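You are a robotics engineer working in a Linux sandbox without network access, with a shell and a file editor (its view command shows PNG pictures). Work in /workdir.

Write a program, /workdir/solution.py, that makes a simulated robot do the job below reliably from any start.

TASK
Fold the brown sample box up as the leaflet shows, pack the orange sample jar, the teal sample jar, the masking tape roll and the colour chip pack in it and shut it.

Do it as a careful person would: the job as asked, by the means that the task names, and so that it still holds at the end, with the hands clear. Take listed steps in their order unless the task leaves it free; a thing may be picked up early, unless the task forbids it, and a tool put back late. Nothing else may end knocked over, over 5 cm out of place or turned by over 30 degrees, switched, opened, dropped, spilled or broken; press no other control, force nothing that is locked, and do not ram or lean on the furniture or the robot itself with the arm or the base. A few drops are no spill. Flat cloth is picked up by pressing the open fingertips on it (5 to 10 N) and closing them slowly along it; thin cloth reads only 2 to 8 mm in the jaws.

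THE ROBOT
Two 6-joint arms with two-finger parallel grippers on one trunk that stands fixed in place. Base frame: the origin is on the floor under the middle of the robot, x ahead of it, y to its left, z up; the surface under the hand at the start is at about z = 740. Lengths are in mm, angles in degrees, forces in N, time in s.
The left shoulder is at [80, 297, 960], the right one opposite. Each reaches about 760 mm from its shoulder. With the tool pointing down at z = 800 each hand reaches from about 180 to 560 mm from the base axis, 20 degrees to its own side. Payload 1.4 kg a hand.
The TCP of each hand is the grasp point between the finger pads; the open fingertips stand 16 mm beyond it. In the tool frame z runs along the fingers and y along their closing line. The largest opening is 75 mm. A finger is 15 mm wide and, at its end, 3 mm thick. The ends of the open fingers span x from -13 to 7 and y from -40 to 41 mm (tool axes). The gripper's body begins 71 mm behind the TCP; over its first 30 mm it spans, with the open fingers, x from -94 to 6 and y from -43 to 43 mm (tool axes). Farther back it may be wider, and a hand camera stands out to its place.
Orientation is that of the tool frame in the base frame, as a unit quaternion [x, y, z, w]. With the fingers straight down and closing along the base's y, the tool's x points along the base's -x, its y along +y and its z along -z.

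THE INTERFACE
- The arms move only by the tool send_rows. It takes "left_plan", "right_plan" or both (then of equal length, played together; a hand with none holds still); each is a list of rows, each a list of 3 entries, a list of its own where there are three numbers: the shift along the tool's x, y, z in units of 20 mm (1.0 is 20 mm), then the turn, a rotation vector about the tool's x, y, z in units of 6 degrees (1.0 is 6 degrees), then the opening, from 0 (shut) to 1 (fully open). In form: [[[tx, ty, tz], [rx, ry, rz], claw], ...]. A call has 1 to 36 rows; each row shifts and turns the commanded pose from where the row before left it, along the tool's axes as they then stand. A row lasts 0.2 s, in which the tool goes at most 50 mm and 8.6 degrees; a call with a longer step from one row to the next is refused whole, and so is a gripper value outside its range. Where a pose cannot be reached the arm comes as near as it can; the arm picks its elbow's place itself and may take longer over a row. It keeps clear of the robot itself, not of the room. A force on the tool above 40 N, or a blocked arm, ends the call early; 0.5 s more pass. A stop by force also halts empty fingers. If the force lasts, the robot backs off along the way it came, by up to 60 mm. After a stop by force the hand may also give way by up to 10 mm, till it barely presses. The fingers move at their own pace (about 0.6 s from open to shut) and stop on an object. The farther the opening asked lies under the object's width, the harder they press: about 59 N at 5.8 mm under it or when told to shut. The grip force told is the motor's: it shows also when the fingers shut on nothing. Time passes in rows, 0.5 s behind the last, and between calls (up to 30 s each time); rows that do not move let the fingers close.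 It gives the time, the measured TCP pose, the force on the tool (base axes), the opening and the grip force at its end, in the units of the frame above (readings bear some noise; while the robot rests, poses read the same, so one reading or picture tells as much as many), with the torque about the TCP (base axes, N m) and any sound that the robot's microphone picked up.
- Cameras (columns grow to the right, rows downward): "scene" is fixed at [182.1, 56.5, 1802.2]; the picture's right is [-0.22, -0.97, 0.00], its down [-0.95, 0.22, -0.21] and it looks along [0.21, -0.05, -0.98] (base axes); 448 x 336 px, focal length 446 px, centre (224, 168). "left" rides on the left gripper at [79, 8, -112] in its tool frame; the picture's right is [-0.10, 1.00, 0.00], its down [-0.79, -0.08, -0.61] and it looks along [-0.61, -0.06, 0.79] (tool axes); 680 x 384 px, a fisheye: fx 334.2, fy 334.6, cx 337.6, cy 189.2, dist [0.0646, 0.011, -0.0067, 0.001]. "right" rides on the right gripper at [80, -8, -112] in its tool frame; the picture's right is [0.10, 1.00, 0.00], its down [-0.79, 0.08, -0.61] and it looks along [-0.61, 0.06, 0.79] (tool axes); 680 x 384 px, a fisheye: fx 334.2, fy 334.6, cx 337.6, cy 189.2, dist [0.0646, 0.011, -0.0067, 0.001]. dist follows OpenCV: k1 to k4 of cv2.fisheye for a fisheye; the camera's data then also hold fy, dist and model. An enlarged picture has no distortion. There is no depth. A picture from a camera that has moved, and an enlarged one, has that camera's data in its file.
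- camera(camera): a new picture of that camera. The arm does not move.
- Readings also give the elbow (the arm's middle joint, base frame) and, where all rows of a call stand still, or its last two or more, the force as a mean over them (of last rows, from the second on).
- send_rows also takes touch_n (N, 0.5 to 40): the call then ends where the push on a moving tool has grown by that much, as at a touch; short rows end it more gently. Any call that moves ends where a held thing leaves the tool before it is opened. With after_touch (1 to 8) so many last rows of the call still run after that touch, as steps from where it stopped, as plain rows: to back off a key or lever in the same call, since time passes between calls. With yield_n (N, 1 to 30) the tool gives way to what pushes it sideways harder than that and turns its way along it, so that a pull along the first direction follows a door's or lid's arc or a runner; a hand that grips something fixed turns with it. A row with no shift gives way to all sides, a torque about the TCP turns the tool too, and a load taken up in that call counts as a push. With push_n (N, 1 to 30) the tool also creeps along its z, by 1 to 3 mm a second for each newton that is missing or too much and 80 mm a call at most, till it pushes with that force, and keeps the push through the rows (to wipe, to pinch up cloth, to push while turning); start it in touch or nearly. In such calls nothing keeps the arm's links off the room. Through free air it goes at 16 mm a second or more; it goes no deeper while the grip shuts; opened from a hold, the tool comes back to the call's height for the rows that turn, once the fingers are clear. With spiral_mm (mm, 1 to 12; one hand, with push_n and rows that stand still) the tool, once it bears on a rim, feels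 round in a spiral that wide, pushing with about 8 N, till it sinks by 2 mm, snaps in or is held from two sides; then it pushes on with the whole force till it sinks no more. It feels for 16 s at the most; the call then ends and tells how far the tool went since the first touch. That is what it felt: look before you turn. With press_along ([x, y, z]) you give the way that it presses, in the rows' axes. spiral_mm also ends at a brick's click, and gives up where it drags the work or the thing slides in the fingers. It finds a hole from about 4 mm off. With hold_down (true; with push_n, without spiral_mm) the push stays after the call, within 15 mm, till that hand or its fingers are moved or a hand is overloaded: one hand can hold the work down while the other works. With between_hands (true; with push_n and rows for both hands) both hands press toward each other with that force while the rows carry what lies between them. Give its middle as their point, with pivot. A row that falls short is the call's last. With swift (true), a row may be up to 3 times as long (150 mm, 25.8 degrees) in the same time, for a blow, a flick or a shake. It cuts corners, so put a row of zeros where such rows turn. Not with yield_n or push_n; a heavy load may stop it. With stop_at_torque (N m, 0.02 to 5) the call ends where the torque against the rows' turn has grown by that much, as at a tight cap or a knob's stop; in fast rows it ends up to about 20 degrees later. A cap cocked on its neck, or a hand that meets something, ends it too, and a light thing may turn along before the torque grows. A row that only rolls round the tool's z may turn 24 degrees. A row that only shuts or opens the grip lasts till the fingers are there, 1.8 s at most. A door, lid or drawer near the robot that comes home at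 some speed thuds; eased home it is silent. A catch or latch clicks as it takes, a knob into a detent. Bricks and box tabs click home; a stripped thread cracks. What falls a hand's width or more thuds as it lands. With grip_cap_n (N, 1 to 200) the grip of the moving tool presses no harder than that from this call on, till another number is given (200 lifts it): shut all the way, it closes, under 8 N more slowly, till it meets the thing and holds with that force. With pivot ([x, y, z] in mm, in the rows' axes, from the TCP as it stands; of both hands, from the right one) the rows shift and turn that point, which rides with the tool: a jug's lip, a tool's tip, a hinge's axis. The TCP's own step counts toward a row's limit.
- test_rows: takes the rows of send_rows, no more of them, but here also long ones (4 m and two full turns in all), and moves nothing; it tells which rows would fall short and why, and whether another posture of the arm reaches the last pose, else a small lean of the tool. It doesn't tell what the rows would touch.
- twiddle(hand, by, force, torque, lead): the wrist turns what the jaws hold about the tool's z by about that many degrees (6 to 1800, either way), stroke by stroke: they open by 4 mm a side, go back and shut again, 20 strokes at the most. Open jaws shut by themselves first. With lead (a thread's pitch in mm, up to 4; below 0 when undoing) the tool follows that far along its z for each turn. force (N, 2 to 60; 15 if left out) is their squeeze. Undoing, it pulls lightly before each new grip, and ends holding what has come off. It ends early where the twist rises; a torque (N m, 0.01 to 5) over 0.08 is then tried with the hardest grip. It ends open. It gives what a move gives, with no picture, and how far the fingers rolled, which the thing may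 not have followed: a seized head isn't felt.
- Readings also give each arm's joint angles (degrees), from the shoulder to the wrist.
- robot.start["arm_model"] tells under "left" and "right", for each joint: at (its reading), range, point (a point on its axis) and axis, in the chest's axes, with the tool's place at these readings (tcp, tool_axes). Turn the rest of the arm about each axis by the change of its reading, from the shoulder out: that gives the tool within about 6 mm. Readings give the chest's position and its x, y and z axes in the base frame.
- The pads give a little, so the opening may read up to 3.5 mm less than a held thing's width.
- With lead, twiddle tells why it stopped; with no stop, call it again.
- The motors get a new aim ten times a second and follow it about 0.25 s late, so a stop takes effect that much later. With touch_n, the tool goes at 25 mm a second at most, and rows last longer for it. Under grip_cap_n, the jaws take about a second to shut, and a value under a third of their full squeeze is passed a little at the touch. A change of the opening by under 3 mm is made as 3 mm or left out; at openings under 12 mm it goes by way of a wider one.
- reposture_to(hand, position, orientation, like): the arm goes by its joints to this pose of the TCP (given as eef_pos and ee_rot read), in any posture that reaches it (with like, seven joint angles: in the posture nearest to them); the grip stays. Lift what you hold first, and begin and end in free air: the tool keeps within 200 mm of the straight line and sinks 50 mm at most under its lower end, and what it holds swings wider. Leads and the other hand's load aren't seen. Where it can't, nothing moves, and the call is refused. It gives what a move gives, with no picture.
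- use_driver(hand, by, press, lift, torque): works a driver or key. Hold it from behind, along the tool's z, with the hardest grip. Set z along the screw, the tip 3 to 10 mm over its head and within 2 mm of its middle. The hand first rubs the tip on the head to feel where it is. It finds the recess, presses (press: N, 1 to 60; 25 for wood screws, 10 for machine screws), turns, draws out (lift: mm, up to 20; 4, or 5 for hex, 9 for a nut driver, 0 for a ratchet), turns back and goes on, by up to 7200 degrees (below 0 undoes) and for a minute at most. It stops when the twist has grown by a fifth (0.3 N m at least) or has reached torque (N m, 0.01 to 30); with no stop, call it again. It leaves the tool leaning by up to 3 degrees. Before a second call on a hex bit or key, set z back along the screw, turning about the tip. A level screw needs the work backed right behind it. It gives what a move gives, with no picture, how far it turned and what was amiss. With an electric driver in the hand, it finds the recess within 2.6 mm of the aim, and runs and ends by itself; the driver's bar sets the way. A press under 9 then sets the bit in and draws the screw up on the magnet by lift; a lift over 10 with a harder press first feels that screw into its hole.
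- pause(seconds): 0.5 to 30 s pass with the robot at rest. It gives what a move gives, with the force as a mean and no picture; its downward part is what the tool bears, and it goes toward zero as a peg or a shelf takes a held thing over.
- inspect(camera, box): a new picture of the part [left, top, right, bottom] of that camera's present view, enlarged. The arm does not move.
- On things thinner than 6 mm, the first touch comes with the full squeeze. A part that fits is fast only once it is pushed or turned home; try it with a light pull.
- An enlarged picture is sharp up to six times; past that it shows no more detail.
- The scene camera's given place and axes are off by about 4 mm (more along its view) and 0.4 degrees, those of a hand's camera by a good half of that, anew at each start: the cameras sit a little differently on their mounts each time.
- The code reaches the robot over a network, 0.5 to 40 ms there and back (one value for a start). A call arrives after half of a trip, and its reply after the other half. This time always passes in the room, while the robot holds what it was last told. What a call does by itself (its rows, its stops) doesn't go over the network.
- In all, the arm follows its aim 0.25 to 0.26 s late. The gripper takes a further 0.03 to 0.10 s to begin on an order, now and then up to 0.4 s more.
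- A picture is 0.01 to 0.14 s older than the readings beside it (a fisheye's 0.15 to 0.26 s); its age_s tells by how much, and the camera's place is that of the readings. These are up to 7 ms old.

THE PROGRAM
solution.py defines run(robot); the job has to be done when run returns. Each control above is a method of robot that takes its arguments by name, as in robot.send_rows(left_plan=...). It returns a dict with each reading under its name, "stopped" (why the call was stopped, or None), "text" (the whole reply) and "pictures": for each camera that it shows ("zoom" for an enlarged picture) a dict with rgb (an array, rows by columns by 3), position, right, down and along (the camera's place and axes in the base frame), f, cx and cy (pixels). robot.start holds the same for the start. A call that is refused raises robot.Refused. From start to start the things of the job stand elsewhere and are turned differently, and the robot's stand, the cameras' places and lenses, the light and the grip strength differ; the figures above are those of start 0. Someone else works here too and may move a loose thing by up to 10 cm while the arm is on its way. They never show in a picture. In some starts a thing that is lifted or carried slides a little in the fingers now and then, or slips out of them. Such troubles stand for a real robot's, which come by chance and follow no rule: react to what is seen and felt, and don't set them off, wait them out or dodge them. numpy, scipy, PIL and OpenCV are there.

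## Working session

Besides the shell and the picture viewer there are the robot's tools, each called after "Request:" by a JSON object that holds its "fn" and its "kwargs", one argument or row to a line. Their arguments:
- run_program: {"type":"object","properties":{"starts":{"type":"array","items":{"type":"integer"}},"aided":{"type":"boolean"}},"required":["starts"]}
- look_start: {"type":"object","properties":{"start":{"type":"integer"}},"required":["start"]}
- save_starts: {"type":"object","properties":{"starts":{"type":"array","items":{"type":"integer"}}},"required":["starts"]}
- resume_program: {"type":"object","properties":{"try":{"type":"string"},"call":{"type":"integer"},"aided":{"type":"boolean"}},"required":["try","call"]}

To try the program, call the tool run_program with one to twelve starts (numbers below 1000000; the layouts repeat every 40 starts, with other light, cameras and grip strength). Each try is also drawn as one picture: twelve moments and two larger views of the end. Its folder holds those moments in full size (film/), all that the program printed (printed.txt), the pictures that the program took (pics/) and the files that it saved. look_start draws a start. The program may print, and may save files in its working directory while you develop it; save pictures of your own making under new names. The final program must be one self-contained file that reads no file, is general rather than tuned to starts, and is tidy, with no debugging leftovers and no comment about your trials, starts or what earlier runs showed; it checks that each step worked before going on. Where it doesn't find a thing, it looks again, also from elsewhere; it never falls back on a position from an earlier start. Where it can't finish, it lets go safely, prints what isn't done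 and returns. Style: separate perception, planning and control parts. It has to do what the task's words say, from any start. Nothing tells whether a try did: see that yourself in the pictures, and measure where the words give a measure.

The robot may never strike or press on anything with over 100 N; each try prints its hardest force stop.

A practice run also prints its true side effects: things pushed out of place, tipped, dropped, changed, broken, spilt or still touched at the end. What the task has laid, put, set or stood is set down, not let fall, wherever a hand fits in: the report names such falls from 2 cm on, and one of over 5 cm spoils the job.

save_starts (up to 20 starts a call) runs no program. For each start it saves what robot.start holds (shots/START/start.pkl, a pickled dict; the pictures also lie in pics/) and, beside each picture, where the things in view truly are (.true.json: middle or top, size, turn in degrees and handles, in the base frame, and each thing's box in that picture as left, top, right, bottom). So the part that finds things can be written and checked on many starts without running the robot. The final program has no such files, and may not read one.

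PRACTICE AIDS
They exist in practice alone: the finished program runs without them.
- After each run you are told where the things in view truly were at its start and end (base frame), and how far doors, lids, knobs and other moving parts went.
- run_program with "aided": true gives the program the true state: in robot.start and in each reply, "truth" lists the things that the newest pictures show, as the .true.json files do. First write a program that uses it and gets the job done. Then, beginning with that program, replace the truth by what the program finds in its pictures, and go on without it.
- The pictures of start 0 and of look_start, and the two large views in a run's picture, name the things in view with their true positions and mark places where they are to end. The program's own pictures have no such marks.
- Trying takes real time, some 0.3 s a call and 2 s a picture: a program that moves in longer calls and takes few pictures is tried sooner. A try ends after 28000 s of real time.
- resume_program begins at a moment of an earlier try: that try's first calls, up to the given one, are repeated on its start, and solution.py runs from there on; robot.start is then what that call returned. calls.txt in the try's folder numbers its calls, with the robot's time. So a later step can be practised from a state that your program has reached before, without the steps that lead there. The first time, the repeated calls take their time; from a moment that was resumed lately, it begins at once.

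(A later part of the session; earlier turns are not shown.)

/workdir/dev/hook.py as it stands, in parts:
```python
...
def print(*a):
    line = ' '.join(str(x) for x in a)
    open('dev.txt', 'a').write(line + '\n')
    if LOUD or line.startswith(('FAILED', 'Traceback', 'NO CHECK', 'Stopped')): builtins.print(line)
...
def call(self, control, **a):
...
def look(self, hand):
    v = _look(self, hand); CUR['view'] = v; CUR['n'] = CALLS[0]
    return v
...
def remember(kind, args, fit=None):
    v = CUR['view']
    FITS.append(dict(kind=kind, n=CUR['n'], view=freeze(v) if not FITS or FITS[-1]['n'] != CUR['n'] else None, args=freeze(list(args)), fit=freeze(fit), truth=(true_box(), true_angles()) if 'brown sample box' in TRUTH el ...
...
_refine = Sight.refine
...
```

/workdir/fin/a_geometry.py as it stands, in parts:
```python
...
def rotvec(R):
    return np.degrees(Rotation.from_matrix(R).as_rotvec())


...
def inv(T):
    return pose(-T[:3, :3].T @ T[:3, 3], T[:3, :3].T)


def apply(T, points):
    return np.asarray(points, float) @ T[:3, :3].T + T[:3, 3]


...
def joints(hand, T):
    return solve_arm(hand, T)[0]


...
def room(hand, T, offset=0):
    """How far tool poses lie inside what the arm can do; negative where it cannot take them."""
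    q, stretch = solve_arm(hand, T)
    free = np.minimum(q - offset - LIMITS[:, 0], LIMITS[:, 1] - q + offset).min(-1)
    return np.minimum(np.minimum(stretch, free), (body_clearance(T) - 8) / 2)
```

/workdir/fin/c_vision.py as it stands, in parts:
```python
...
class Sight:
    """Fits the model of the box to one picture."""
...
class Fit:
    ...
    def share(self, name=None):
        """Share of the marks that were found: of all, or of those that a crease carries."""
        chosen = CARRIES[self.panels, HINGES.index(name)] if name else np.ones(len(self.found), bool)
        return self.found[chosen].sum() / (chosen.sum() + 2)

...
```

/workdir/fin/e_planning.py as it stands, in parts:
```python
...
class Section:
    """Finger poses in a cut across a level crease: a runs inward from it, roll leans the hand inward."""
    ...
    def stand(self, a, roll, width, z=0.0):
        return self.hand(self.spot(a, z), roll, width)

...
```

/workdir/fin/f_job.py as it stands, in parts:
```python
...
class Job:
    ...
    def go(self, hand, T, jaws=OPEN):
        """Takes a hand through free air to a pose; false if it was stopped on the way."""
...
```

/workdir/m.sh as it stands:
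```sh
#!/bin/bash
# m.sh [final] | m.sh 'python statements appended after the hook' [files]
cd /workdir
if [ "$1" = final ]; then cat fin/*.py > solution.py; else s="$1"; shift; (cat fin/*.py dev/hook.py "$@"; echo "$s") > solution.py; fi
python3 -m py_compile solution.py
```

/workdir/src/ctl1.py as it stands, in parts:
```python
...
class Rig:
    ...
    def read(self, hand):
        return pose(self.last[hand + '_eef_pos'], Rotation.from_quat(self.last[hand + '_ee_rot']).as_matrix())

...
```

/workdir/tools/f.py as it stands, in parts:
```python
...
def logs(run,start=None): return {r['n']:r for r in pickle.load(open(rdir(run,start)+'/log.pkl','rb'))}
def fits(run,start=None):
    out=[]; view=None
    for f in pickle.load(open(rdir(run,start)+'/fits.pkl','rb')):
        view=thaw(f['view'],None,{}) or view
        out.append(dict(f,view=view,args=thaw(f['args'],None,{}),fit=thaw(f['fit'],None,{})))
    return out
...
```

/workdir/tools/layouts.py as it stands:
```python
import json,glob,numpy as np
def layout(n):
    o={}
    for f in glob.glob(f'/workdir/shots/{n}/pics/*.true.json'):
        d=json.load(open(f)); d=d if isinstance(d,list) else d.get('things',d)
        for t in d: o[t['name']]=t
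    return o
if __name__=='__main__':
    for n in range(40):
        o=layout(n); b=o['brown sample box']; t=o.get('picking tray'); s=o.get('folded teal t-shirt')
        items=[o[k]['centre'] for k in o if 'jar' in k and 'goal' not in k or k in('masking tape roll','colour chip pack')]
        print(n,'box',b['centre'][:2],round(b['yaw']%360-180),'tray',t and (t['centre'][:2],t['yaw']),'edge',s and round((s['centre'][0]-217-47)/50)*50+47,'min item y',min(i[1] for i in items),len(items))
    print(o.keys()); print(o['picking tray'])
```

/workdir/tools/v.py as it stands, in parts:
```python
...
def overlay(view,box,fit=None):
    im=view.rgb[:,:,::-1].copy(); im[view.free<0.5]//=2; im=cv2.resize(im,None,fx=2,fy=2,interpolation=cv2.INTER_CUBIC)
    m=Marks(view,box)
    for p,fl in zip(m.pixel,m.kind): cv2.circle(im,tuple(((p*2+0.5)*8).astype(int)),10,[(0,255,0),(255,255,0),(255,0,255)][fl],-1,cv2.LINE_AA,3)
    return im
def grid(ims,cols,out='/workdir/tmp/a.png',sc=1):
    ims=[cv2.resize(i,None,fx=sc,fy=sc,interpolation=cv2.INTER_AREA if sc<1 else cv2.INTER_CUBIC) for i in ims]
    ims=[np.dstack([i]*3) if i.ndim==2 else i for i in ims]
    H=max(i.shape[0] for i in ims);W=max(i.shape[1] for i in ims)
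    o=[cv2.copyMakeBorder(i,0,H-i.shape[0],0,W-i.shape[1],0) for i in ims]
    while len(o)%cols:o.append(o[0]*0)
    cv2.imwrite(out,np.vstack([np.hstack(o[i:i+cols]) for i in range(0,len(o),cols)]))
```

Request:
{"fn": "run_program", "kwargs": {
  "starts": [1,5,8,30,37,2],
  "aided": true
}}

```text
start 1: the program ran to its end; ended at 678 s after 313 calls; force stops 1, the hardest at 60 N; side effects: sample box is still touched; picture: runs/065_start1/film.png
truly, at the start (base frame, mm): brown sample box middle [389.0, -294.0, 741.0], turned -161.0 degrees; orange sample jar middle [331.0, 59.0, 759.0], turned -73.0 degrees; brown sample box inside top [390.0, -296.0, 743.0], turned -161.0 degrees; teal sample jar middle [353.0, -14.0, 759.0], turned -73.0 degrees; masking tape roll middle [417.0, 83.0, 753.0], turned -163.0 degrees; colour chip pack middle [440.0, 11.0, 753.0], turned -73.0 degrees; brown sample box front wall middle [353.0, -187.0, 741.0], turned to -0.0 degrees (shut 90.0, open 0.0); folded teal t-shirt middle [414.0, 278.0, 792.0], turned -90.0 degrees; brown sample box wall top middle [343.0, -159.0, 741.0], turned to 0.0 degrees (shut 90.0, open 0.0); brown sample box right front ear middle [241.0, -226.0, 741.0], turned to -0.0 degrees (shut 90.0, open 0.0); brown sample box inner wall middle [334.0, -131.0, 741.0], turned to 0.0 degrees (shut 90.0, open 0.0); brown sample box right side middle [277.0, -332.0, 741.0], turned to -0.0 degrees (shut 90.0, open 0.0); folded teal t-shirt middle [427.0, 277.0, 771.0], turned -89.0 degrees; folded teal t-shirt middle [418.0, 280.0, 750.0], turned -91.0 degrees; brown sample box left front ear middle [465.0, -150.0, 741.0], turned to -0.0 degrees (shut 90.0, open 0.0); brown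 sample box left side middle [501.0, -256.0, 741.0], turned to 0.0 degrees (shut 90.0, open 0.0)
truly, at the end (base frame, mm): brown sample box middle [421.0, -289.0, 741.0], turned -173.0 degrees; orange sample jar middle [331.0, 59.0, 759.0], turned -73.0 degrees; brown sample box inside top [422.0, -291.0, 743.0], turned -173.0 degrees; teal sample jar middle [354.0, -15.0, 759.0], turned -73.0 degrees; masking tape roll middle [417.0, 84.0, 753.0], turned -163.0 degrees; colour chip pack middle [440.0, 11.0, 753.0], turned -73.0 degrees; brown sample box right back ear middle [370.0, -381.0, 768.0], turned to 87.0 degrees (shut 90.0, open 0.0); brown sample box back wall middle [435.0, -401.0, 741.0], turned to 0.0 degrees (shut 90.0, open 0.0); brown sample box left back ear middle [494.0, -367.0, 769.0], turned to 83.9 degrees (shut 90.0, open 0.0); brown sample box right side middle [330.0, -300.0, 768.0], turned to 89.4 degrees (shut 90.0, open 0.0); brown sample box left side middle [513.0, -278.0, 768.0], turned to 88.7 degrees (shut 90.0, open 0.0); brown sample box right front ear middle [349.0, -212.0, 768.0], turned to 86.9 degrees (shut 90.0, open 0.0); brown sample box lid middle [448.0, -508.0, 741.0], turned to -0.0 degrees (shut 90.0, open 0.0); brown sample box left front ear middle [473.0, -197.0, 769.0], turned to 87.1 degrees (shut 90.0, open 0.0); brown sample box inner wall middle [402.0, -130.0, 784.0], turned to 18.6 degrees (shut 90.0, open 0.0); brown sample box front wall middle [408.0, -179.0, 752.0], turned to 24.2 degrees (shut 90.0, open 0.0)
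truly, parts that move: brown sample box front wall turns from 90 (shut) to 0 (open) degrees: -0 at the start, -0.1 to 24.2 on the way, 24.2 at the end; brown sample box wall top turns from 90 (shut) to 0 (open) degrees: 0 at the start, -0.5 to 4.4 on the way, 0.4 at the end; brown sample box right front ear turns from 90 (shut) to 0 (open) degrees: -0 at the start, -51.6 to 146.1 on the way, 86.9 at the end; brown sample box inner wall turns from 90 (shut) to 0 (open) degrees: 0 at the start, 0 to 39.6 on the way, 18.6 at the end; brown sample box right side turns from 90 (shut) to 0 (open) degrees: -0 at the start, -0 to 152.8 on the way, 89.4 at the end; brown sample box left front ear turns from 90 (shut) to 0 (open) degrees: -0 at the start, -30.5 to 146.4 on the way, 87.1 at the end; brown sample box left side turns from 90 (shut) to 0 (open) degrees: 0 at the start, 0 to 148.8 on the way, 88.7 at the end; brown sample box back wall turns from 90 (shut) to 0 (open) degrees: -0 at the start, -1.5 to 3 on the way, 0 at the end
FAILED in raise_front the front wall would not stay up

start 5: the program ran to its end; ended at 550 s after 252 calls; force stops 1, the hardest at 40 N; side effects: none; picture: runs/065_start5/film.png
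truly, at the start (base frame, mm): brown sample box middle [521.0, -169.0, 741.0], turned 167.0 degrees; orange sample jar middle [526.0, 232.0, 759.0], turned -85.0 degrees; brown sample box inside top [521.0, -171.0, 743.0], turned 167.0 degrees; teal sample jar middle [533.0, 156.0, 759.0], turned -85.0 degrees; masking tape roll middle [616.0, 238.0, 753.0], turned -175.0 degrees; colour chip pack middle [623.0, 162.0, 753.0], turned -85.0 degrees; brown sample box right side middle [406.0, -142.0, 741.0], turned to 0.0 degrees (shut 90.0, open 0.0); brown sample box right front ear middle [432.0, -32.0, 741.0], turned to -0.0 degrees (shut 90.0, open 0.0); brown sample box right back ear middle [380.0, -251.0, 741.0], turned to 0.0 degrees (shut 90.0, open 0.0); folded teal t-shirt middle [564.0, 428.0, 792.0], turned -90.0 degrees; brown sample box right lid wing middle [365.0, -363.0, 741.0], turned to 0.0 degrees (shut 90.0, open 0.0); brown sample box front wall middle [547.0, -59.0, 741.0], turned to -0.0 degrees (shut 90.0, open 0.0); brown sample box back wall middle [495.0, -279.0, 741.0], turned to -0.0 degrees (shut 90.0, open 0.0); folded teal t-shirt middle [577.0, 427.0, 771.0], turned -89.0 degrees; brown sample box wall top middle [554.0, -30.0, 741.0], turned to -0.0 degrees (shut 90.0, open 0.0); folded teal t-shirt middle [568.0, 430.0, 750.0], turned -91.0 degrees
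truly, at the end (base frame, mm): brown sample box middle [457.0, -217.0, 742.0], turned 180.0 degrees; orange sample jar middle [526.0, 232.0, 759.0], turned -85.0 degrees; brown sample box inside top [457.0, -219.0, 743.0], turned 180.0 degrees; teal sample jar middle [533.0, 156.0, 759.0], turned -85.0 degrees; masking tape roll middle [616.0, 238.0, 753.0], turned -175.0 degrees; colour chip pack middle [623.0, 162.0, 753.0], turned -85.0 degrees; brown sample box left front ear middle [563.0, -106.0, 765.0], turned to -9.4 degrees (shut 90.0, open 0.0); brown sample box front wall middle [458.0, -104.0, 742.0], turned to 0.0 degrees (shut 90.0, open 0.0); brown sample box wall top middle [458.0, -74.0, 742.0], turned to 0.4 degrees (shut 90.0, open 0.0); brown sample box inner wall middle [458.0, -46.0, 749.0], turned to 17.1 degrees (shut 90.0, open 0.0); brown sample box right front ear middle [395.0, -132.0, 768.0], turned to 85.8 degrees (shut 90.0, open 0.0); brown sample box left side middle [558.0, -218.0, 767.0], turned to 70.4 degrees (shut 90.0, open 0.0); brown sample box right side middle [365.0, -217.0, 768.0], turned to 89.8 degrees (shut 90.0, open 0.0); brown sample box left back ear middle [561.0, -330.0, 765.0], turned to -9.7 degrees (shut 90.0, open 0.0); brown sample box back wall middle [456.0, -331.0, 741.0], turned to -0.0 degrees (shut 90.0, open 0.0); brown sample box right back ear middle [356.0, -328.0, 768.0], turned to -17.8 degrees (shut 90.0, open 0.0)
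truly, parts that move: brown sample box right side turns from 90 (shut) to 0 (open) degrees: 0 at the start, 0 to 151 on the way, 89.8 at the end; brown sample box right front ear turns from 90 (shut) to 0 (open) degrees: -0 at the start, -38.5 to 144.7 on the way, 85.8 at the end; brown sample box right back ear turns from 90 (shut) to 0 (open) degrees: 0 at the start, -38.9 to 0.7 on the way, -17.8 at the end; brown sample box right lid wing turns from 90 (shut) to 0 (open) degrees: 0 at the start, 0 to 0.6 on the way, 0.6 at the end; brown sample box front wall turns from 90 (shut) to 0 (open) degrees: -0 at the start, -0.1 to 1 on the way, 0 at the end; brown sample box back wall turns from 90 (shut) to 0 (open) degrees: -0 at the start, -1.1 to 0.2 on the way, -0 at the end; brown sample box wall top turns from 90 (shut) to 0 (open) degrees: -0 at the start, -0.4 to 4.2 on the way, 0.4 at the end; brown sample box lid turns from 90 (shut) to 0 (open) degrees: 0 at the start, -0.2 to 0 on the way, -0 at the end
FAILED in fold_ears the right arm cannot reach the box where it lies

start 8: the program ran to its end; ended at 615 s after 274 calls; force stops 0; side effects: none; picture: runs/065_start8/film.png
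truly, at the start (base frame, mm): brown sample box middle [350.0, -208.0, 741.0], turned -154.0 degrees; orange sample jar middle [316.0, 169.0, 759.0], turned -79.0 degrees; brown sample box inside top [351.0, -209.0, 743.0], turned -154.0 degrees; teal sample jar middle [330.0, 94.0, 759.0], turned -79.0 degrees; masking tape roll middle [404.0, 184.0, 753.0], turned -169.0 degrees; colour chip pack middle [419.0, 109.0, 753.0], turned -79.0 degrees; brown sample box wall top middle [287.0, -79.0, 741.0], turned to 0.0 degrees (shut 90.0, open 0.0); brown sample box inner wall middle [275.0, -53.0, 741.0], turned to 0.0 degrees (shut 90.0, open 0.0); brown sample box front wall middle [300.0, -106.0, 741.0], turned to -0.0 degrees (shut 90.0, open 0.0); picking tray middle [370.0, 141.0, 747.0], turned -79.0 degrees; brown sample box right front ear middle [195.0, -158.0, 741.0], turned to -0.0 degrees (shut 90.0, open 0.0); brown sample box left front ear middle [407.0, -55.0, 741.0], turned to -0.0 degrees (shut 90.0, open 0.0); brown sample box right side middle [244.0, -260.0, 741.0], turned to 0.0 degrees (shut 90.0, open 0.0); brown sample box left side middle [456.0, -156.0, 741.0], turned to 0.0 degrees (shut 90.0, open 0.0); folded teal t-shirt middle [414.0, 378.0, 792.0], turned -90.0 degrees; folded teal t-shirt middle [427.0, 377.0, 771.0], turned -89.0 degrees
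truly, at the end (base frame, mm): brown sample box middle [266.0, -229.0, 742.0], turned -69.0 degrees; orange sample jar middle [316.0, 169.0, 759.0], turned -79.0 degrees; brown sample box inside top [267.0, -228.0, 743.0], turned -69.0 degrees; teal sample jar middle [330.0, 94.0, 759.0], turned -79.0 degrees; masking tape roll middle [404.0, 184.0, 753.0], turned -169.0 degrees; colour chip pack middle [419.0, 109.0, 753.0], turned -79.0 degrees; brown sample box right front ear middle [195.0, -344.0, 772.0], turned to 36.5 degrees (shut 90.0, open 0.0); brown sample box right side middle [301.0, -322.0, 767.0], turned to 72.1 degrees (shut 90.0, open 0.0); brown sample box front wall middle [160.0, -268.0, 741.0], turned to -0.0 degrees (shut 90.0, open 0.0); brown sample box wall top middle [132.0, -279.0, 741.0], turned to -0.5 degrees (shut 90.0, open 0.0); brown sample box left front ear middle [163.0, -197.0, 772.0], turned to 86.7 degrees (shut 90.0, open 0.0); brown sample box inner wall middle [105.0, -289.0, 749.0], turned to 18.2 degrees (shut 90.0, open 0.0); brown sample box right back ear middle [406.0, -282.0, 767.0], turned to -0.7 degrees (shut 90.0, open 0.0); brown sample box left side middle [232.0, -140.0, 768.0], turned to 82.7 degrees (shut 90.0, open 0.0); brown sample box back wall middle [372.0, -189.0, 742.0], turned to -0.0 degrees (shut 90.0, open 0.0); folded teal t-shirt middle [414.0, 378.0, 792.0], turned -90.0 degrees
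truly, parts that move: brown sample box wall top turns from 90 (shut) to 0 (open) degrees: 0 at the start, -0.5 to 3.8 on the way, -0.5 at the end; brown sample box inner wall turns from 90 (shut) to 0 (open) degrees: 0 at the start, 0 to 40.5 on the way, 18.2 at the end; brown sample box front wall turns from 90 (shut) to 0 (open) degrees: -0 at the start, -0.2 to 0.4 on the way, -0 at the end; brown sample box right front ear turns from 90 (shut) to 0 (open) degrees: -0 at the start, -2.2 to 45.2 on the way, 36.5 at the end; brown sample box left front ear turns from 90 (shut) to 0 (open) degrees: -0 at the start, -33.5 to 145.7 on the way, 86.7 at the end; brown sample box right side turns from 90 (shut) to 0 (open) degrees: 0 at the start, 0 to 121.8 on the way, 72.1 at the end; brown sample box left side turns from 90 (shut) to 0 (open) degrees: 0 at the start, 0 to 149.5 on the way, 82.7 at the end; brown sample box right back ear turns from 90 (shut) to 0 (open) degrees: 0 at the start, -21.5 to 44.4 on the way, -0.7 at the end
FAILED in fold_ears the box could not be made out

start 30: the program ran to its end; ended at 499 s after 238 calls; force stops 1, the hardest at 40 N; side effects: none; picture: runs/065_start30/film.png
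truly, at the start (base frame, mm): brown sample box middle [528.0, -240.0, 741.0], turned 157.0 degrees; orange sample jar middle [539.0, 129.0, 759.0], turned -119.0 degrees; brown sample box inside top [527.0, -241.0, 743.0], turned 157.0 degrees; teal sample jar middle [502.0, 63.0, 759.0], turned -119.0 degrees; masking tape roll middle [617.0, 85.0, 753.0], turned 151.0 degrees; colour chip pack middle [581.0, 18.0, 753.0], turned -119.0 degrees; brown sample box right back ear middle [375.0, -297.0, 741.0], turned to 0.0 degrees (shut 90.0, open 0.0); brown sample box right side middle [419.0, -193.0, 741.0], turned to 0.0 degrees (shut 90.0, open 0.0); brown sample box right lid wing middle [340.0, -404.0, 741.0], turned to 0.0 degrees (shut 90.0, open 0.0); brown sample box right front ear middle [464.0, -90.0, 741.0], turned to -0.0 degrees (shut 90.0, open 0.0); brown sample box back wall middle [483.0, -344.0, 741.0], turned to -0.0 degrees (shut 90.0, open 0.0); folded teal t-shirt middle [514.0, 328.0, 792.0], turned -90.0 degrees; folded teal t-shirt middle [527.0, 327.0, 771.0], turned -89.0 degrees; brown sample box lid middle [441.0, -443.0, 741.0], turned to 0.0 degrees (shut 90.0, open 0.0); folded teal t-shirt middle [518.0, 330.0, 750.0], turned -91.0 degrees; brown sample box front wall middle [573.0, -136.0, 741.0], turned to -0.0 degrees (shut 90.0, open 0.0)
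truly, at the end (base frame, mm): brown sample box middle [471.0, -254.0, 742.0], turned 170.0 degrees; orange sample jar middle [539.0, 129.0, 759.0], turned -119.0 degrees; brown sample box inside top [471.0, -256.0, 743.0], turned 170.0 degrees; teal sample jar middle [502.0, 63.0, 759.0], turned -119.0 degrees; masking tape roll middle [617.0, 85.0, 753.0], turned 151.0 degrees; colour chip pack middle [581.0, 18.0, 753.0], turned -119.0 degrees; brown sample box right back ear middle [356.0, -347.0, 768.0], turned to -5.4 degrees (shut 90.0, open 0.0); brown sample box right side middle [379.0, -237.0, 768.0], turned to 85.0 degrees (shut 90.0, open 0.0); brown sample box back wall middle [451.0, -365.0, 742.0], turned to 0.0 degrees (shut 90.0, open 0.0); brown sample box right lid wing middle [324.0, -455.0, 742.0], turned to 0.5 degrees (shut 90.0, open 0.0); brown sample box lid middle [431.0, -472.0, 742.0], turned to -0.1 degrees (shut 90.0, open 0.0); brown sample box left back ear middle [549.0, -382.0, 768.0], turned to -12.8 degrees (shut 90.0, open 0.0); brown sample box left side middle [563.0, -271.0, 768.0], turned to 86.3 degrees (shut 90.0, open 0.0); brown sample box right front ear middle [397.0, -126.0, 768.0], turned to -5.4 degrees (shut 90.0, open 0.0); brown sample box left lid wing middle [536.0, -495.0, 742.0], turned to 0.3 degrees (shut 90.0, open 0.0); brown sample box lid flap middle [412.0, -573.0, 742.0], turned to 0.0 degrees (shut 90.0, open 0.0)
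truly, parts that move: brown sample box right back ear turns from 90 (shut) to 0 (open) degrees: 0 at the start, -18.8 to 0.6 on the way, -5.4 at the end; brown sample box right side turns from 90 (shut) to 0 (open) degrees: 0 at the start, -2.4 to 143 on the way, 85 at the end; brown sample box right lid wing turns from 90 (shut) to 0 (open) degrees: 0 at the start, 0 to 0.5 on the way, 0.5 at the end; brown sample box right front ear turns from 90 (shut) to 0 (open) degrees: -0 at the start, -18.9 to 0.8 on the way, -5.4 at the end; brown sample box back wall turns from 90 (shut) to 0 (open) degrees: -0 at the start, -1.1 to 0.2 on the way, 0 at the end; brown sample box lid turns from 90 (shut) to 0 (open) degrees: 0 at the start, -0.1 to 0 on the way, -0.1 at the end; brown sample box front wall turns from 90 (shut) to 0 (open) degrees: -0 at the start, -0.1 to 0.8 on the way, 0.1 at the end; brown sample box left back ear turns from 90 (shut) to 0 (open) degrees: 0 at the start, -27.8 to 0.1 on the way, -12.8 at the end
FAILED in fold_sides the near panel would not stay up

start 37: the program ran to its end; ended at 720 s after 357 calls; force stops 3, the hardest at 40 N; side effects: sample box is still touched; picture: runs/065_start37/film.png
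truly, at the start (base frame, mm): brown sample box middle [344.0, -171.0, 741.0], turned -146.0 degrees; orange sample jar middle [354.0, 176.0, 759.0], turned -86.0 degrees; brown sample box inside top [345.0, -173.0, 743.0], turned -146.0 degrees; teal sample jar middle [359.0, 101.0, 759.0], turned -86.0 degrees; masking tape roll middle [444.0, 181.0, 753.0], turned -176.0 degrees; colour chip pack middle [449.0, 105.0, 753.0], turned -86.0 degrees; brown sample box front wall middle [281.0, -77.0, 741.0], turned to -0.0 degrees (shut 90.0, open 0.0); brown sample box wall top middle [264.0, -52.0, 741.0], turned to 0.0 degrees (shut 90.0, open 0.0); picking tray middle [404.0, 142.0, 747.0], turned -86.0 degrees; brown sample box right side middle [246.0, -237.0, 741.0], turned to -0.0 degrees (shut 90.0, open 0.0); brown sample box right front ear middle [183.0, -143.0, 741.0], turned to -0.0 degrees (shut 90.0, open 0.0); brown sample box inner wall middle [248.0, -28.0, 741.0], turned to 0.0 degrees (shut 90.0, open 0.0); brown sample box left side middle [442.0, -105.0, 742.0], turned to 0.0 degrees (shut 90.0, open 0.0); brown sample box left front ear middle [379.0, -12.0, 742.0], turned to -0.0 degrees (shut 90.0, open 0.0); brown sample box back wall middle [407.0, -265.0, 741.0], turned to 0.0 degrees (shut 90.0, open 0.0); brown sample box right back ear middle [308.0, -330.0, 741.0], turned to 0.0 degrees (shut 90.0, open 0.0)
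truly, at the end (base frame, mm): brown sample box middle [392.0, -218.0, 741.0], turned 178.0 degrees; orange sample jar middle [361.0, 200.0, 759.0], turned -91.0 degrees; brown sample box inside top [392.0, -220.0, 743.0], turned 178.0 degrees; teal sample jar middle [360.0, 123.0, 759.0], turned -91.0 degrees; masking tape roll middle [452.0, 197.0, 753.0], turned 178.0 degrees; colour chip pack middle [450.0, 121.0, 753.0], turned -92.0 degrees; brown sample box right back ear middle [327.0, -301.0, 769.0], turned to 86.2 degrees (shut 90.0, open 0.0); brown sample box back wall middle [389.0, -331.0, 741.0], turned to 0.0 degrees (shut 90.0, open 0.0); brown sample box left back ear middle [452.0, -305.0, 768.0], turned to 86.9 degrees (shut 90.0, open 0.0); brown sample box right side middle [300.0, -215.0, 768.0], turned to 88.9 degrees (shut 90.0, open 0.0); brown sample box left side middle [484.0, -221.0, 768.0], turned to 89.1 degrees (shut 90.0, open 0.0); brown sample box inner wall middle [395.0, -140.0, 771.0], turned to 105.2 degrees (shut 90.0, open 0.0); brown sample box front wall middle [395.0, -131.0, 768.0], turned to 89.5 degrees (shut 90.0, open 0.0); brown sample box wall top middle [395.0, -134.0, 796.0], turned to 70.0 degrees (shut 90.0, open 0.0); brown sample box right front ear middle [332.0, -132.0, 769.0], turned to 89.6 degrees (shut 90.0, open 0.0); brown sample box lid middle [385.0, -439.0, 741.0], turned to -0.0 degrees (shut 90.0, open 0.0)
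truly, parts that move: brown sample box front wall turns from 90 (shut) to 0 (open) degrees: -0 at the start, -0.2 to 90.5 on the way, 89.5 at the end; brown sample box wall top turns from 90 (shut) to 0 (open) degrees: 0 at the start, -0.4 to 97.4 on the way, 70 at the end; brown sample box right side turns from 90 (shut) to 0 (open) degrees: -0 at the start, -0 to 147.3 on the way, 88.9 at the end; brown sample box right front ear turns from 90 (shut) to 0 (open) degrees: -0 at the start, -29.6 to 144.5 on the way, 89.6 at the end; brown sample box inner wall turns from 90 (shut) to 0 (open) degrees: 0 at the start, 0 to 105.7 on the way, 105.2 at the end; brown sample box left side turns from 90 (shut) to 0 (open) degrees: 0 at the start, 0 to 148.2 on the way, 89.1 at the end; brown sample box left front ear turns from 90 (shut) to 0 (open) degrees: -0 at the start, -27.9 to 145.5 on the way, 89.6 at the end; brown sample box back wall turns from 90 (shut) to 0 (open) degrees: 0 at the start, -0.7 to 0.2 on the way, 0 at the end
FAILED in lock_front the box could not be made out

start 2: the program ran to its end; ended at 870 s after 388 calls; force stops 0; side effects: sample box is still touched; picture: runs/065_start2/film.png
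truly, at the start (base frame, mm): brown sample box middle [454.0, -108.0, 741.0], turned 174.0 degrees; orange sample jar middle [427.0, 251.0, 759.0], turned -94.0 degrees; brown sample box inside top [453.0, -110.0, 743.0], turned 174.0 degrees; teal sample jar middle [422.0, 175.0, 759.0], turned -94.0 degrees; masking tape roll middle [517.0, 242.0, 753.0], turned 176.0 degrees; colour chip pack middle [512.0, 167.0, 753.0], turned -94.0 degrees; brown sample box right side middle [336.0, -95.0, 741.0], turned to 0.0 degrees (shut 90.0, open 0.0); brown sample box right front ear middle [348.0, 16.0, 741.0], turned to -0.0 degrees (shut 90.0, open 0.0); brown sample box right back ear middle [324.0, -207.0, 741.0], turned to 0.0 degrees (shut 90.0, open 0.0); picking tray middle [473.0, 209.0, 747.0], turned -94.0 degrees; brown sample box front wall middle [466.0, 5.0, 741.0], turned to -0.0 degrees (shut 90.0, open 0.0); brown sample box wall top middle [469.0, 34.0, 741.0], turned to -0.0 degrees (shut 90.0, open 0.0); brown sample box inner wall middle [472.0, 64.0, 741.0], turned to -0.0 degrees (shut 90.0, open 0.0); brown sample box back wall middle [442.0, -221.0, 741.0], turned to -0.0 degrees (shut 90.0, open 0.0); brown sample box right lid wing middle [323.0, -320.0, 741.0], turned to 0.0 degrees (shut 90.0, open 0.0); folded teal t-shirt middle [514.0, 478.0, 792.0], turned -90.0 degrees
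truly, at the end (base frame, mm): brown sample box middle [430.0, -161.0, 741.0], turned -156.0 degrees; orange sample jar middle [427.0, 251.0, 759.0], turned -94.0 degrees; brown sample box inside top [431.0, -162.0, 743.0], turned -156.0 degrees; teal sample jar middle [422.0, 175.0, 759.0], turned -94.0 degrees; masking tape roll middle [517.0, 242.0, 753.0], turned 176.0 degrees; colour chip pack middle [512.0, 167.0, 753.0], turned -94.0 degrees; brown sample box right back ear middle [407.0, -266.0, 769.0], turned to 83.1 degrees (shut 90.0, open 0.0); brown sample box back wall middle [476.0, -264.0, 741.0], turned to 0.0 degrees (shut 90.0, open 0.0); brown sample box left back ear middle [522.0, -214.0, 768.0], turned to 84.6 degrees (shut 90.0, open 0.0); brown sample box right side middle [345.0, -198.0, 768.0], turned to 87.7 degrees (shut 90.0, open 0.0); brown sample box left side middle [513.0, -124.0, 768.0], turned to 90.4 degrees (shut 90.0, open 0.0); brown sample box right front ear middle [338.0, -110.0, 769.0], turned to 88.8 degrees (shut 90.0, open 0.0); brown sample box lid middle [519.0, -363.0, 741.0], turned to -0.0 degrees (shut 90.0, open 0.0); brown sample box inner wall middle [361.0, -4.0, 750.0], turned to 18.4 degrees (shut 90.0, open 0.0); brown sample box left front ear middle [452.0, -58.0, 768.0], turned to 86.3 degrees (shut 90.0, open 0.0); brown sample box front wall middle [384.0, -57.0, 742.0], turned to 0.3 degrees (shut 90.0, open 0.0)
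truly, parts that move: brown sample box right side turns from 90 (shut) to 0 (open) degrees: 0 at the start, 0 to 146.6 on the way, 87.7 at the end; brown sample box right front ear turns from 90 (shut) to 0 (open) degrees: -0 at the start, -27.9 to 150.2 on the way, 88.8 at the end; brown sample box right back ear turns from 90 (shut) to 0 (open) degrees: 0 at the start, -27.9 to 141.7 on the way, 83.1 at the end; brown sample box front wall turns from 90 (shut) to 0 (open) degrees: -0 at the start, -0.2 to 0.8 on the way, 0.3 at the end; brown sample box wall top turns from 90 (shut) to 0 (open) degrees: -0 at the start, -0.3 to 4 on the way, -0 at the end; brown sample box inner wall turns from 90 (shut) to 0 (open) degrees: -0 at the start, -0 to 40.7 on the way, 18.4 at the end; brown sample box back wall turns from 90 (shut) to 0 (open) degrees: -0 at the start, -1.1 to 0.8 on the way, 0 at the end; brown sample box right lid wing turns from 90 (shut) to 0 (open) degrees: 0 at the start, 0 to 0.5 on the way, 0.4 at the end
FAILED in raise_front the front wall would not stay up
```

```bash
cd /workdir; cat > tools/d.sh <<'E'
#!/bin/bash
# d.sh run start [from-call] : compact dev log
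awk -v a=${3:-0} '{n=$1; if($1=="!!")n=$2; if($1=="==")n=$3; sub(/-.*/,"",n); if(n+0>=a || n !~ /^[0-9]/) print}' /workdir/runs/$1_*start$2/dev.txt | sed -e 's/\. / /g; s/\.\]/]/g; s/  */ /g; s/\[ /[/g; s/ (the readings.*//; s/the force on the tool passed its limit/force/; s/the held thing left the tool/heldleft/; s/hand out of reach, approached as far as the arm can/REACH/; s/stopped in row/row/; s/ hand)/)/' | cut -c1-${W:-150}
E
chmod +x tools/d.sh; tools/d.sh 065 1 | grep -v ' see ' ; echo; tools/d.sh 065 8 100
```

```text
11 cal right 5 [1.2 -0.7 1.5 3.6 0.1 -0.9 2.5 -0.5 -5.2 -0.2 0.2 0.1] err [-20.8 2.8 0.4]
table edge 180.0 right -735.0 tray [375.2 44.4] [176 232.1] [388.0, 37.0, 747.0]
29 cal right 12 [0.8 -0.2 0.9 4 -0.1 -1.3 3 -1 -4.8 -0.5 -0 0.1] err [-19.5 2.6 0.5]
42 cal left 6 [1.3 -1.2 2.8 -1 0.8 -1.9 -0.2 -2.2 -1.9 -0.1 0.2 0.2] err [-14.3 -1 -1 ]
== CK 46 t 108 next fold_sides real 104
46-57 crease far room 21 cost 0 al 0.94/64 [3.1 -0.4 -3.3 -0.5] 
59-73 stand far 148 room 14 cost 0 al 0.96/91 [6.6 -1.6 -3.3 -0.5] 
75-87 crease far room 22 cost 0 al 0.59/62 [2 0.7 -0.9 0 ] 
89-106 stand far 148 room 19 cost 0 al 0.66/80 [9.8 -1.8 -3.6 -0.1] 
108-122 carry [380 -290 10] room 24 cost 0 al 0.97/162 [-1 -1.7 -1.7 0 ] 
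124-135 crease near room 13 cost 0 al 0.80/81 [5.8 -2.2 2.9 -0 ] 
137-154 stand near 148 room 13 cost 6 al 0.76/77 [7.8 -0.3 2.6 -0.4] 
 !! 167 row 2 (right): heldleft
156-170 overfold near 148 room 13 cost 0 al 0.96/110 [0.2 0.2 -0.9 -0.2] 
== CK 174 t 386 next fold_ears real 551
174-187 crease inner room 36 cost 0 al 0.64/82 [2.2 6.3 -1.2 0.4] 
 !! 202 right REACH: row 1 (row 1: the arm can't take that pose from this posture; short by 0.0 mm and 3.0 degrees)
189-203 ear near front ear 146 room 14 cost 0 al 0.60/129 [-1 -3.4 -0.6 -0.2] 
206-220 ear far front ear 146 room 17 cost 1 al 0.93/176 [3.3 -1.6 -3.6 -0.7] 
 !! 230 row 1 (right): force at 60 N
222-233 ear near back ear 146 room 39 cost 0 al 0.74/143 [-0.1 -4.9 -0.1 0.4] STOPPED
236-250 ear near back ear 149 room 25 cost 0 al 0.89/183 [2.1 -6.7 1.5 -0.6] 
252-266 ear far back ear 146 room 18 cost 2 al 0.93/164 [-1.2 1.8 -2.5 0.3] 
== CK 269 t 582 next raise_front real 845
269-275 pin room 40 cost 0 al 0.87/214 [-1 3.4 -1.5 0.4] 
278-287 raise_front room 42 cost 0 al 0.56/166 [-10.2 -1.3 1 -0.3] 
289-300 raise_front room 41 cost 0 al 0.58/218 [-5.2 -2.3 0.7 0.1] 
302-311 raise_front room 41 cost 0 al 0.56/217 [-4 -2.1 0.7 0.2] 
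FAILED in raise_front the front wall would not stay up

table edge 195.0 right -635.0 tray [372.5 141.9] [188 213.3] [370.0, 141.0, 747.0]
112 see 0.87 [397 -195 10] err [3.9 2.6 0.5] near 2/3(1.0) nfe 0/0(1.0) nbe 0/0(12.0) sh 0.96
112-124 crease near room 14 cost 0 al 0.64/70 [8.3 -0.9 5.5 -0.5] 
126 see 0.89 [414 -197 9] err [4.2 -2.6 -0.1] near 4/4(1.0) nfe -0/0(0.9) nbe 2/0(0.9) sh 0.96
126-137 crease near room 11 cost 0 al 0.64/73 [9.5 2.3 5.6 0.2] 
139 see 0.69 [422 -190 8] err [6.4 2.9 0.3] near 24/25(0.5) nfe -0/0(0.5) nbe 2/0(12.0) sh 0.64
 !! 148 row 8 (right): heldleft
139-155 stand near 148 room 19 cost 7 al 0.72/63 [5.6 -1.5 3.4 -0.3] 
158 see 0.85 [426 -194 8] err [6 -1.3 -0.2] near 68/70(0.2) nfe 0/0(0.4) nbe 0/0(0.3) sh 0.80
158-172 overfold near 148 room 14 cost 6 al 0.69/95 [3.7 3.5 -0.5 -0 ] 
174 see 0.76 [442 -194 7] err [6.3 -2.9 -0 ] near 100/72(1.6) nfe -3/0(0.7) nbe -2/0(0.9) sh 0.38
== CK 175 t 389 next fold_ears real 518
175-187 crease inner room 25 cost 0 al 0.48/94 [2.2 5.7 0.1 -0 ] 
189 see 0.67 [440 -190 7] err [4.3 3.3 -0.2] inner 17/18(1.5) sh 0.71
189-203 ear near front ear 146 room 25 cost 0 al 0.57/112 [1 -4.1 -0.7 0.2] 
205 see 0.70 [435 -196 9] err [6 -2.6 -0.4] nfe -6/-1(0.8) near 103/63(1.4) nbe -2/0(0.9) sh 0.17
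207 see 0.55 WEAK [433 -191 8] err [3.6 1.6 -0.5] nfe 89/-1(1.0) near 103/63(1.9) nbe -3/0(1.1) sh 0.15
207 seeW 0.54 WEAK [433 -192 9] err [3.5 1.5 -0.5] nfe 89/-1(1.1) near 96/63(1.5) nbe 4/0(0.8) sh 0.08
209 see 0.50 WEAK [436 -195 9] err [7.5 -1.6 0.1] nfe -23/-1(1.0) near 91/63(2.0) nbe 0/0(12.0) sh 0.26
209 seeW 0.48 WEAK [436 -194 9] err [6.6 -1.3 -0.2] nfe 72/-1(12.0) near 102/63(2.6) nbe 0/0(12.0) sh 0.00
211 see 0.43 WEAK [424 -202 5] err [-5.4 -8.8 -4.2] nfe 117/-1(1.7) near 88/63(2.1) nbe 6/0(1.0) sh 0.21
211 seeW 0.43 WEAK [424 -202 5] err [-5.4 -8.8 -4.2] nfe 117/-1(1.7) near 88/63(2.1) nbe 6/0(1.0) sh 0.21
213 see 0.31 WEAK [433 -196 9] err [3.8 -2.6 -0.3] nfe 53/-1(3.3) near 106/63(0.8) nbe 0/0(12.0) sh 0.24
213 seeW 0.42 WEAK [397 -209 8] err [-31.5 -16.5 -0.5] nfe 2/-1(0.4) near 104/63(0.5) nbe 0/0(12.0) sh 0.76
213-227 ear far front ear 146 room 10 cost 2 al 0.49/150 [3.1 6.7 -1 -0.5] 
229 see 0.59 [428 -193 9] err [4.9 3 -0 ] ffe 85/87(0.5) far 90/89(0.7) fbe -8/-16(1.1) sh 0.71
229 seeW 0.59 [428 -193 9] err [4.9 3 -0 ] ffe 85/87(0.5) far 90/89(0.7) fbe -8/-16(1.1) sh 0.71
231 al 0.12/110 [0.8 -3 0.4 -0.1]
233 see 0.66 [428 -195 10] err [5.1 0.5 0.7] 
235 al 0.16/108 [1.6 -4.6 -0.4 -0.4]
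237 see 0.65 [428 -195 10] err [5 0.9 0.7] 
239 al 0.16/107 [1.9 -4.1 -0.8 -0.5]
241 see 0.65 [428 -195 10] err [4.7 1.1 0.7] 
229-241 ear near back ear 146 room 27 cost 0 al 0.16/107 [1.9 -4.1 -0.8 -0.5] STOPPED
243 see 0.66 [428 -195 10] err [4.8 0.9 0.7] nbe 86/0(1.7) near 106/63(1.6) nfe 85/-1(7.7) sh 0.00
245 see 0.56 [428 -196 10] err [4.8 -0.5 0.5] nbe -7/0(0.9) near 60/63(1.0) nfe 89/-1(0.9) sh 0.15
245 seeW 0.52 WEAK [420 -200 11] err [-3.1 -4.3 2.4] nbe -5/0(0.6) near 79/63(1.6) nfe 86/-1(0.9) sh 0.47
247 see 0.56 [426 -196 9] err [2.8 0.2 0.2] nbe -37/0(1.0) near 113/63(1.4) nfe 90/-1(1.8) sh 0.30
247 seeW 0.56 [426 -196 9] err [2.8 0.2 0.2] nbe -37/0(1.0) near 113/63(1.4) nfe 90/-1(1.8) sh 0.30
247-262 ear near back ear 149 room 16 cost 0 al 0.47/116 [-0.4 -2.1 0.9 0.1] 
264 see 0.11 WEAK [412 -181 19] err [145.7 48.3 -91.7] nbe 98/-1(1.3) near 108/72(1.1) nfe 91/36(1.4) sh 0.32
264 seeW 0.13 WEAK [409 -180 19] err [143.3 49.4 -92.1] nbe 91/-1(1.2) near 110/72(1.3) nfe 95/36(1.5) sh 0.54
266 see 0.19 WEAK [426 -177 18] err [160 51.7 -93.3] nbe 94/-1(1.4) near 106/72(1.8) nfe 88/36(12.0) sh 0.06
266 seeW 0.08 WEAK [401 -80 -12] err [135.5 149 -122.9] nbe 97/-1(7.1) near 107/72(11.9) nfe 88/36(12.0) sh 0.00
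270 see 0.17 WEAK [242 -277 2] err [-24.3 -47.9 -109.5] nbe 101/-1(0.8) near 105/72(0.8) nfe 88/36(2.3) sh 0.48
270 seeW 0.15 WEAK [242 -270 0] err [-24.2 -41.1 -110.7] nbe 90/-1(1.2) near 114/72(0.8) nfe 79/36(2.8) sh 0.40
272 see 0.23 WEAK [284 -272 20] err [18.4 -43.5 -91.1] nbe 100/-1(12.0) near 89/72(1.0) nfe 93/36(1.9) sh 0.00
272 seeW 0.23 WEAK [360 -242 21] err [93.7 -13.4 -90.4] nbe 92/-1(12.0) near 105/72(1.8) nfe 75/36(2.8) sh 0.00
274 see 0.16 WEAK [237 -284 9] err [-29.3 -54.8 -102.4] nbe 106/-1(2.4) near 101/72(2.5) nfe 83/36(3.0) sh 0.16
274 seeW 0.29 WEAK [227 -269 -5] err [-38.8 -39.7 -115.9] nbe 96/-1(1.0) near 102/72(0.9) nfe 92/36(1.9) sh 0.41
FAILED in fold_ears the box could not be made out
```

```bash
cd /workdir && python3 - <<'E'
exec(open('/workdir/tools/f.py').read())
ims=[]
for st in (8,2):
    L=logs('065',st)
    for f in fits('065',st):
        if f['kind']!='align' or f['n']>190: continue
        n=f['n']; box=f['args'][0]; fit=f['fit']; E=inv(box.B)@fit.box.B; T=L[n]['arms']['right']['at']; tip=apply(T,[0,0,16])
        D=fit.box.B@inv(box.B)
        mv=L[n]['arms']['right']['read'][:3,3]-L[n-1]['arms']['right']['read'][:3,3]
        Et=inv(f['truth'][0])@fit.box.B
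        print(st,n,'%.2f'%fit.share(),'E',E[:3,3],rotvec(E[:3,:3]),'tip',box.B[:3,:3].T@(apply(D,tip)-tip),'vs truth',Et[:3,3],'moved',mv,'dt %.2f'%(L[n]['t']-L[n-1]['t']),'sd',np.sqrt(np.diag(fit.covariance))[:6])
        if st==8 and n in (114,115,116): ims+=[overlay(f['view'],box)[:,160:1200],overlay(f['view'],fit.box)[:,160:1200]]
grid(ims,2,'/tmp/a.png',0.65)
E
```

```text
8 51 0.94 E [ 7.4 -0.3 -3.6] [-0.2 -0.4 -0.3] tip [ 7.3 -0.9 -2.9] vs truth [ 9.4 -1.4 -3.6] moved [0. 0. 0.] dt 0.00 sd [0.3 1.9 0.7 0.2 0.3 0.2]
8 66 0.95 E [ 7.6 -0.6 -2.5] [ 0.1 -0.3 -0.3] tip [ 7.4 -1.3 -2. ] vs truth [ 9.4 -1.2 -2.5] moved [0. 0. 0.] dt 0.00 sd [0.3 0.9 0.8 0.2 0.3 0.1]
8 84 0.84 E [ 1.6 -1.5 -1.4] [ 0.2  0.1 -0.2] tip [ 1.8 -2.  -1.5] vs truth [ 3.8 -2.2 -1.4] moved [0. 0. 0.] dt 0.00 sd [0.2 1.  0.7 0.2 0.2 0.1]
8 97 0.00 E [ 0.1 -0.  -0. ] [-0.  0. -0.] tip [ 0.1 -0.  -0. ] vs truth [ 1.6 -1.8 -0. ] moved [0. 0. 0.] dt 0.00 sd [2.5 2.5 1.5 0.3 0.3 0.7]
8 101 0.69 E [ 6.8 -3.   5. ] [-0.3 -0.3 -0.4] tip [ 6.7 -2.   4.3] vs truth [12.  -2.4  5. ] moved [0. 0. 0.] dt 0.00 sd [0.1 1.1 0.6 0.3 0.3 0.1]
8 114 0.64 E [ 8.3 -0.9  5.5] [-0.3 -0.3 -0.5] tip [8.2 0.2 4.8] vs truth [12.5  1.1  5.5] moved [0. 0. 0.] dt 0.00 sd [0.1 1.5 0.6 0.3 0.3 0.1]
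8 128 0.64 E [9.5 2.3 5.6] [-0.4 -0.3  0.2] tip [9.4 2.1 4.9] vs truth [13.2 -1.   5.6] moved [0. 0. 0.] dt 0.00 sd [0.1 1.7 0.6 0.3 0.3 0.1]
8 141 0.72 E [ 5.6 -1.5  3.4] [-0.  -0.2 -0.3] tip [ 5.5 -0.8  3. ] vs truth [12.3  0.5  3.4] moved [0. 0. 0.] dt 0.00 sd [0.3 1.6 0.6 0.3 0.3 0.1]
8 160 0.69 E [ 3.7  3.5 -0.5] [ 0.2 -0.1 -0. ] tip [ 3.6  3.3 -0.7] vs truth [ 9.5  1.4 -0.5] moved [0. 0. 0.] dt 0.00 sd [0.6 1.8 0.7 0.2 0.3 0.1]
8 177 0.48 E [2.2 5.7 0.1] [ 0.3 -0.  -0. ] tip [2.2 5.6 0.9] vs truth [8.1 2.1 0.1] moved [0. 0. 0.] dt 0.00 sd [0.6 0.3 0.6 0.2 0.3 0.2]
2 15 0.88 E [0.9 1.4 0.9] [ 0.3 -0.2 -0.1] tip [0.6 1.1 0.9] vs truth [-1.4  0.7  0.9] moved [0. 0. 0.] dt 0.00 sd [0.3 0.7 0.7 0.2 0.2 0.1]
2 27 0.87 E [ 0.9 -1.2 -1.4] [ 0.3 -0.2  0.4] tip [ 0.7 -1.5 -1.4] vs truth [-1.3  3.5 -1.4] moved [0. 0. 0.] dt 0.00 sd [0.3 0.7 0.7 0.2 0.2 0.1]
2 75 0.76 E [ 7.7  0.3 -0.8] [ 0.1 -0.1 -0.2] tip [ 7.6 -0.1 -0.6] vs truth [ 1.6 -1.6 -0.8] moved [0. 0. 0.] dt 0.00 sd [0.4 2.4 0.9 0.3 0.3 0.4]
2 89 0.79 E [2.3 1.2 0.5] [0.1 0.  0.1] tip [2.3 1.5 0.5] vs truth [-2.  -2.7  0.5] moved [0. 0. 0.] dt 0.00 sd [0.2 1.8 0.9 0.2 0.3 0.1]
2 110 0.79 E [ 2.   0.4 -0.2] [ 0.1 -0.1 -0.4] tip [ 1.8 -0.2 -0.1] vs truth [-2.5 -1.9 -0.2] moved [0. 0. 0.] dt 0.00 sd [0.4 1.6 0.8 0.2 0.3 0.1]
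2 127 0.83 E [2.5 1.8 0.7] [0.1 0.  0.3] tip [2.5 2.2 0.7] vs truth [-2.9  0.   0.7] moved [0. 0. 0.] dt 0.00 sd [0.3 1.  0.8 0.2 0.2 0.1]
2 138 0.88 E [11.7  1.8  6.1] [-0.4 -0.4  0.4] tip [11.6  0.9  5.1] vs truth [6.9 0.2 6.1] moved [0. 0. 0.] dt 0.00 sd [0.1 0.8 0.6 0.3 0.3 0.1]
2 151 0.85 E [10.4 -4.4  5.8] [-0.4 -0.4 -0.4] tip [10.2 -3.3  4.9] vs truth [ 7.4 -0.1  5.8] moved [0. 0. 0.] dt 0.00 sd [0.1 0.9 0.6 0.3 0.3 0.1]
2 166 0.92 E [ 8.6 -4.5  3.3] [-0.2 -0.2 -0.5] tip [ 8.4 -3.3  2.9] vs truth [5.4 1.1 3.3] moved [0. 0. 0.] dt 0.00 sd [0.4 1.1 0.6 0.2 0.3 0.1]
2 185 0.86 E [ 3.8  4.  -1. ] [ 0.3 -0.2  0.4] tip [ 3.6  3.2 -1.2] vs truth [ 1.7  1.5 -1. ] moved [0. 0. 0.] dt 0.00 sd [0.6 1.1 0.7 0.2 0.3 0.1]
```

View /tmp/a.png

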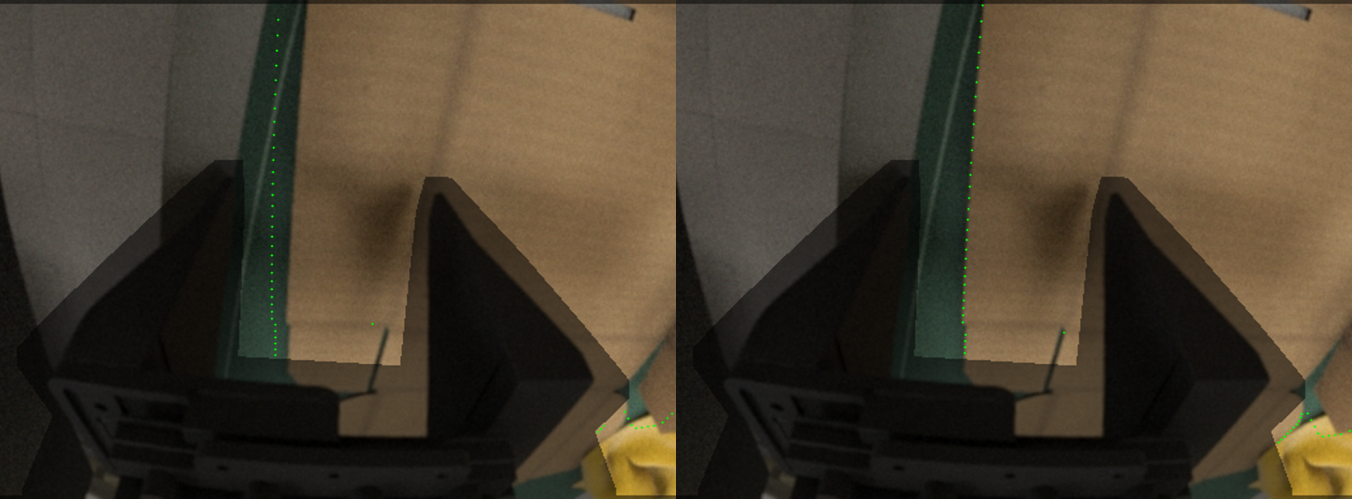

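```bash
cd /workdir && grep -h CK runs/065_start2/dev.txt runs/065_start8/dev.txt; cat > dev/x.py <<'E'
def EXTRA(job):
    rig=job.rig; arm=job.arms['right']
    def shot(tag):
        v=rig.look('right'); fit=_refine(Sight(v),job.box,(),[8,8,5,1,1,2],radii=(20,12,8,5,3,2)); remember('x',(job.box,),fit)
        E=inv(job.box.B)@fit.box.B; tip=apply(arm.at,[0,0,16]); D=fit.box.B@inv(job.box.B)
        print(CALLS[0],tag,'%.2f'%fit.share(),'tip',apply(D,tip)-tip,'rot',rotvec(E[:3,:3]),'at',tip,'q',joints('right',arm.at).round())
    for name in ('near','far'):
        for cam in (1,-1):
            for h in (22,100):
                cut=Section(job.box,name,0,cam); T=cut.stand(9,-2.8,75,h)
                if arm.room(T)<0: continue
                job.go('right',T); shot('%s %d %d'%(name,cam,h)); rig.call('pause',seconds=1); shot('   later')
E
./m.sh "LOUD=False" dev/x.py
```

```text
== CK 73 t 162 next fold_sides real 170
== CK 215 t 474 next fold_ears real 563
== CK 335 t 747 next raise_front real 913
== CK 49 t 123 next fold_sides real 120
== CK 175 t 389 next fold_ears real 518
```

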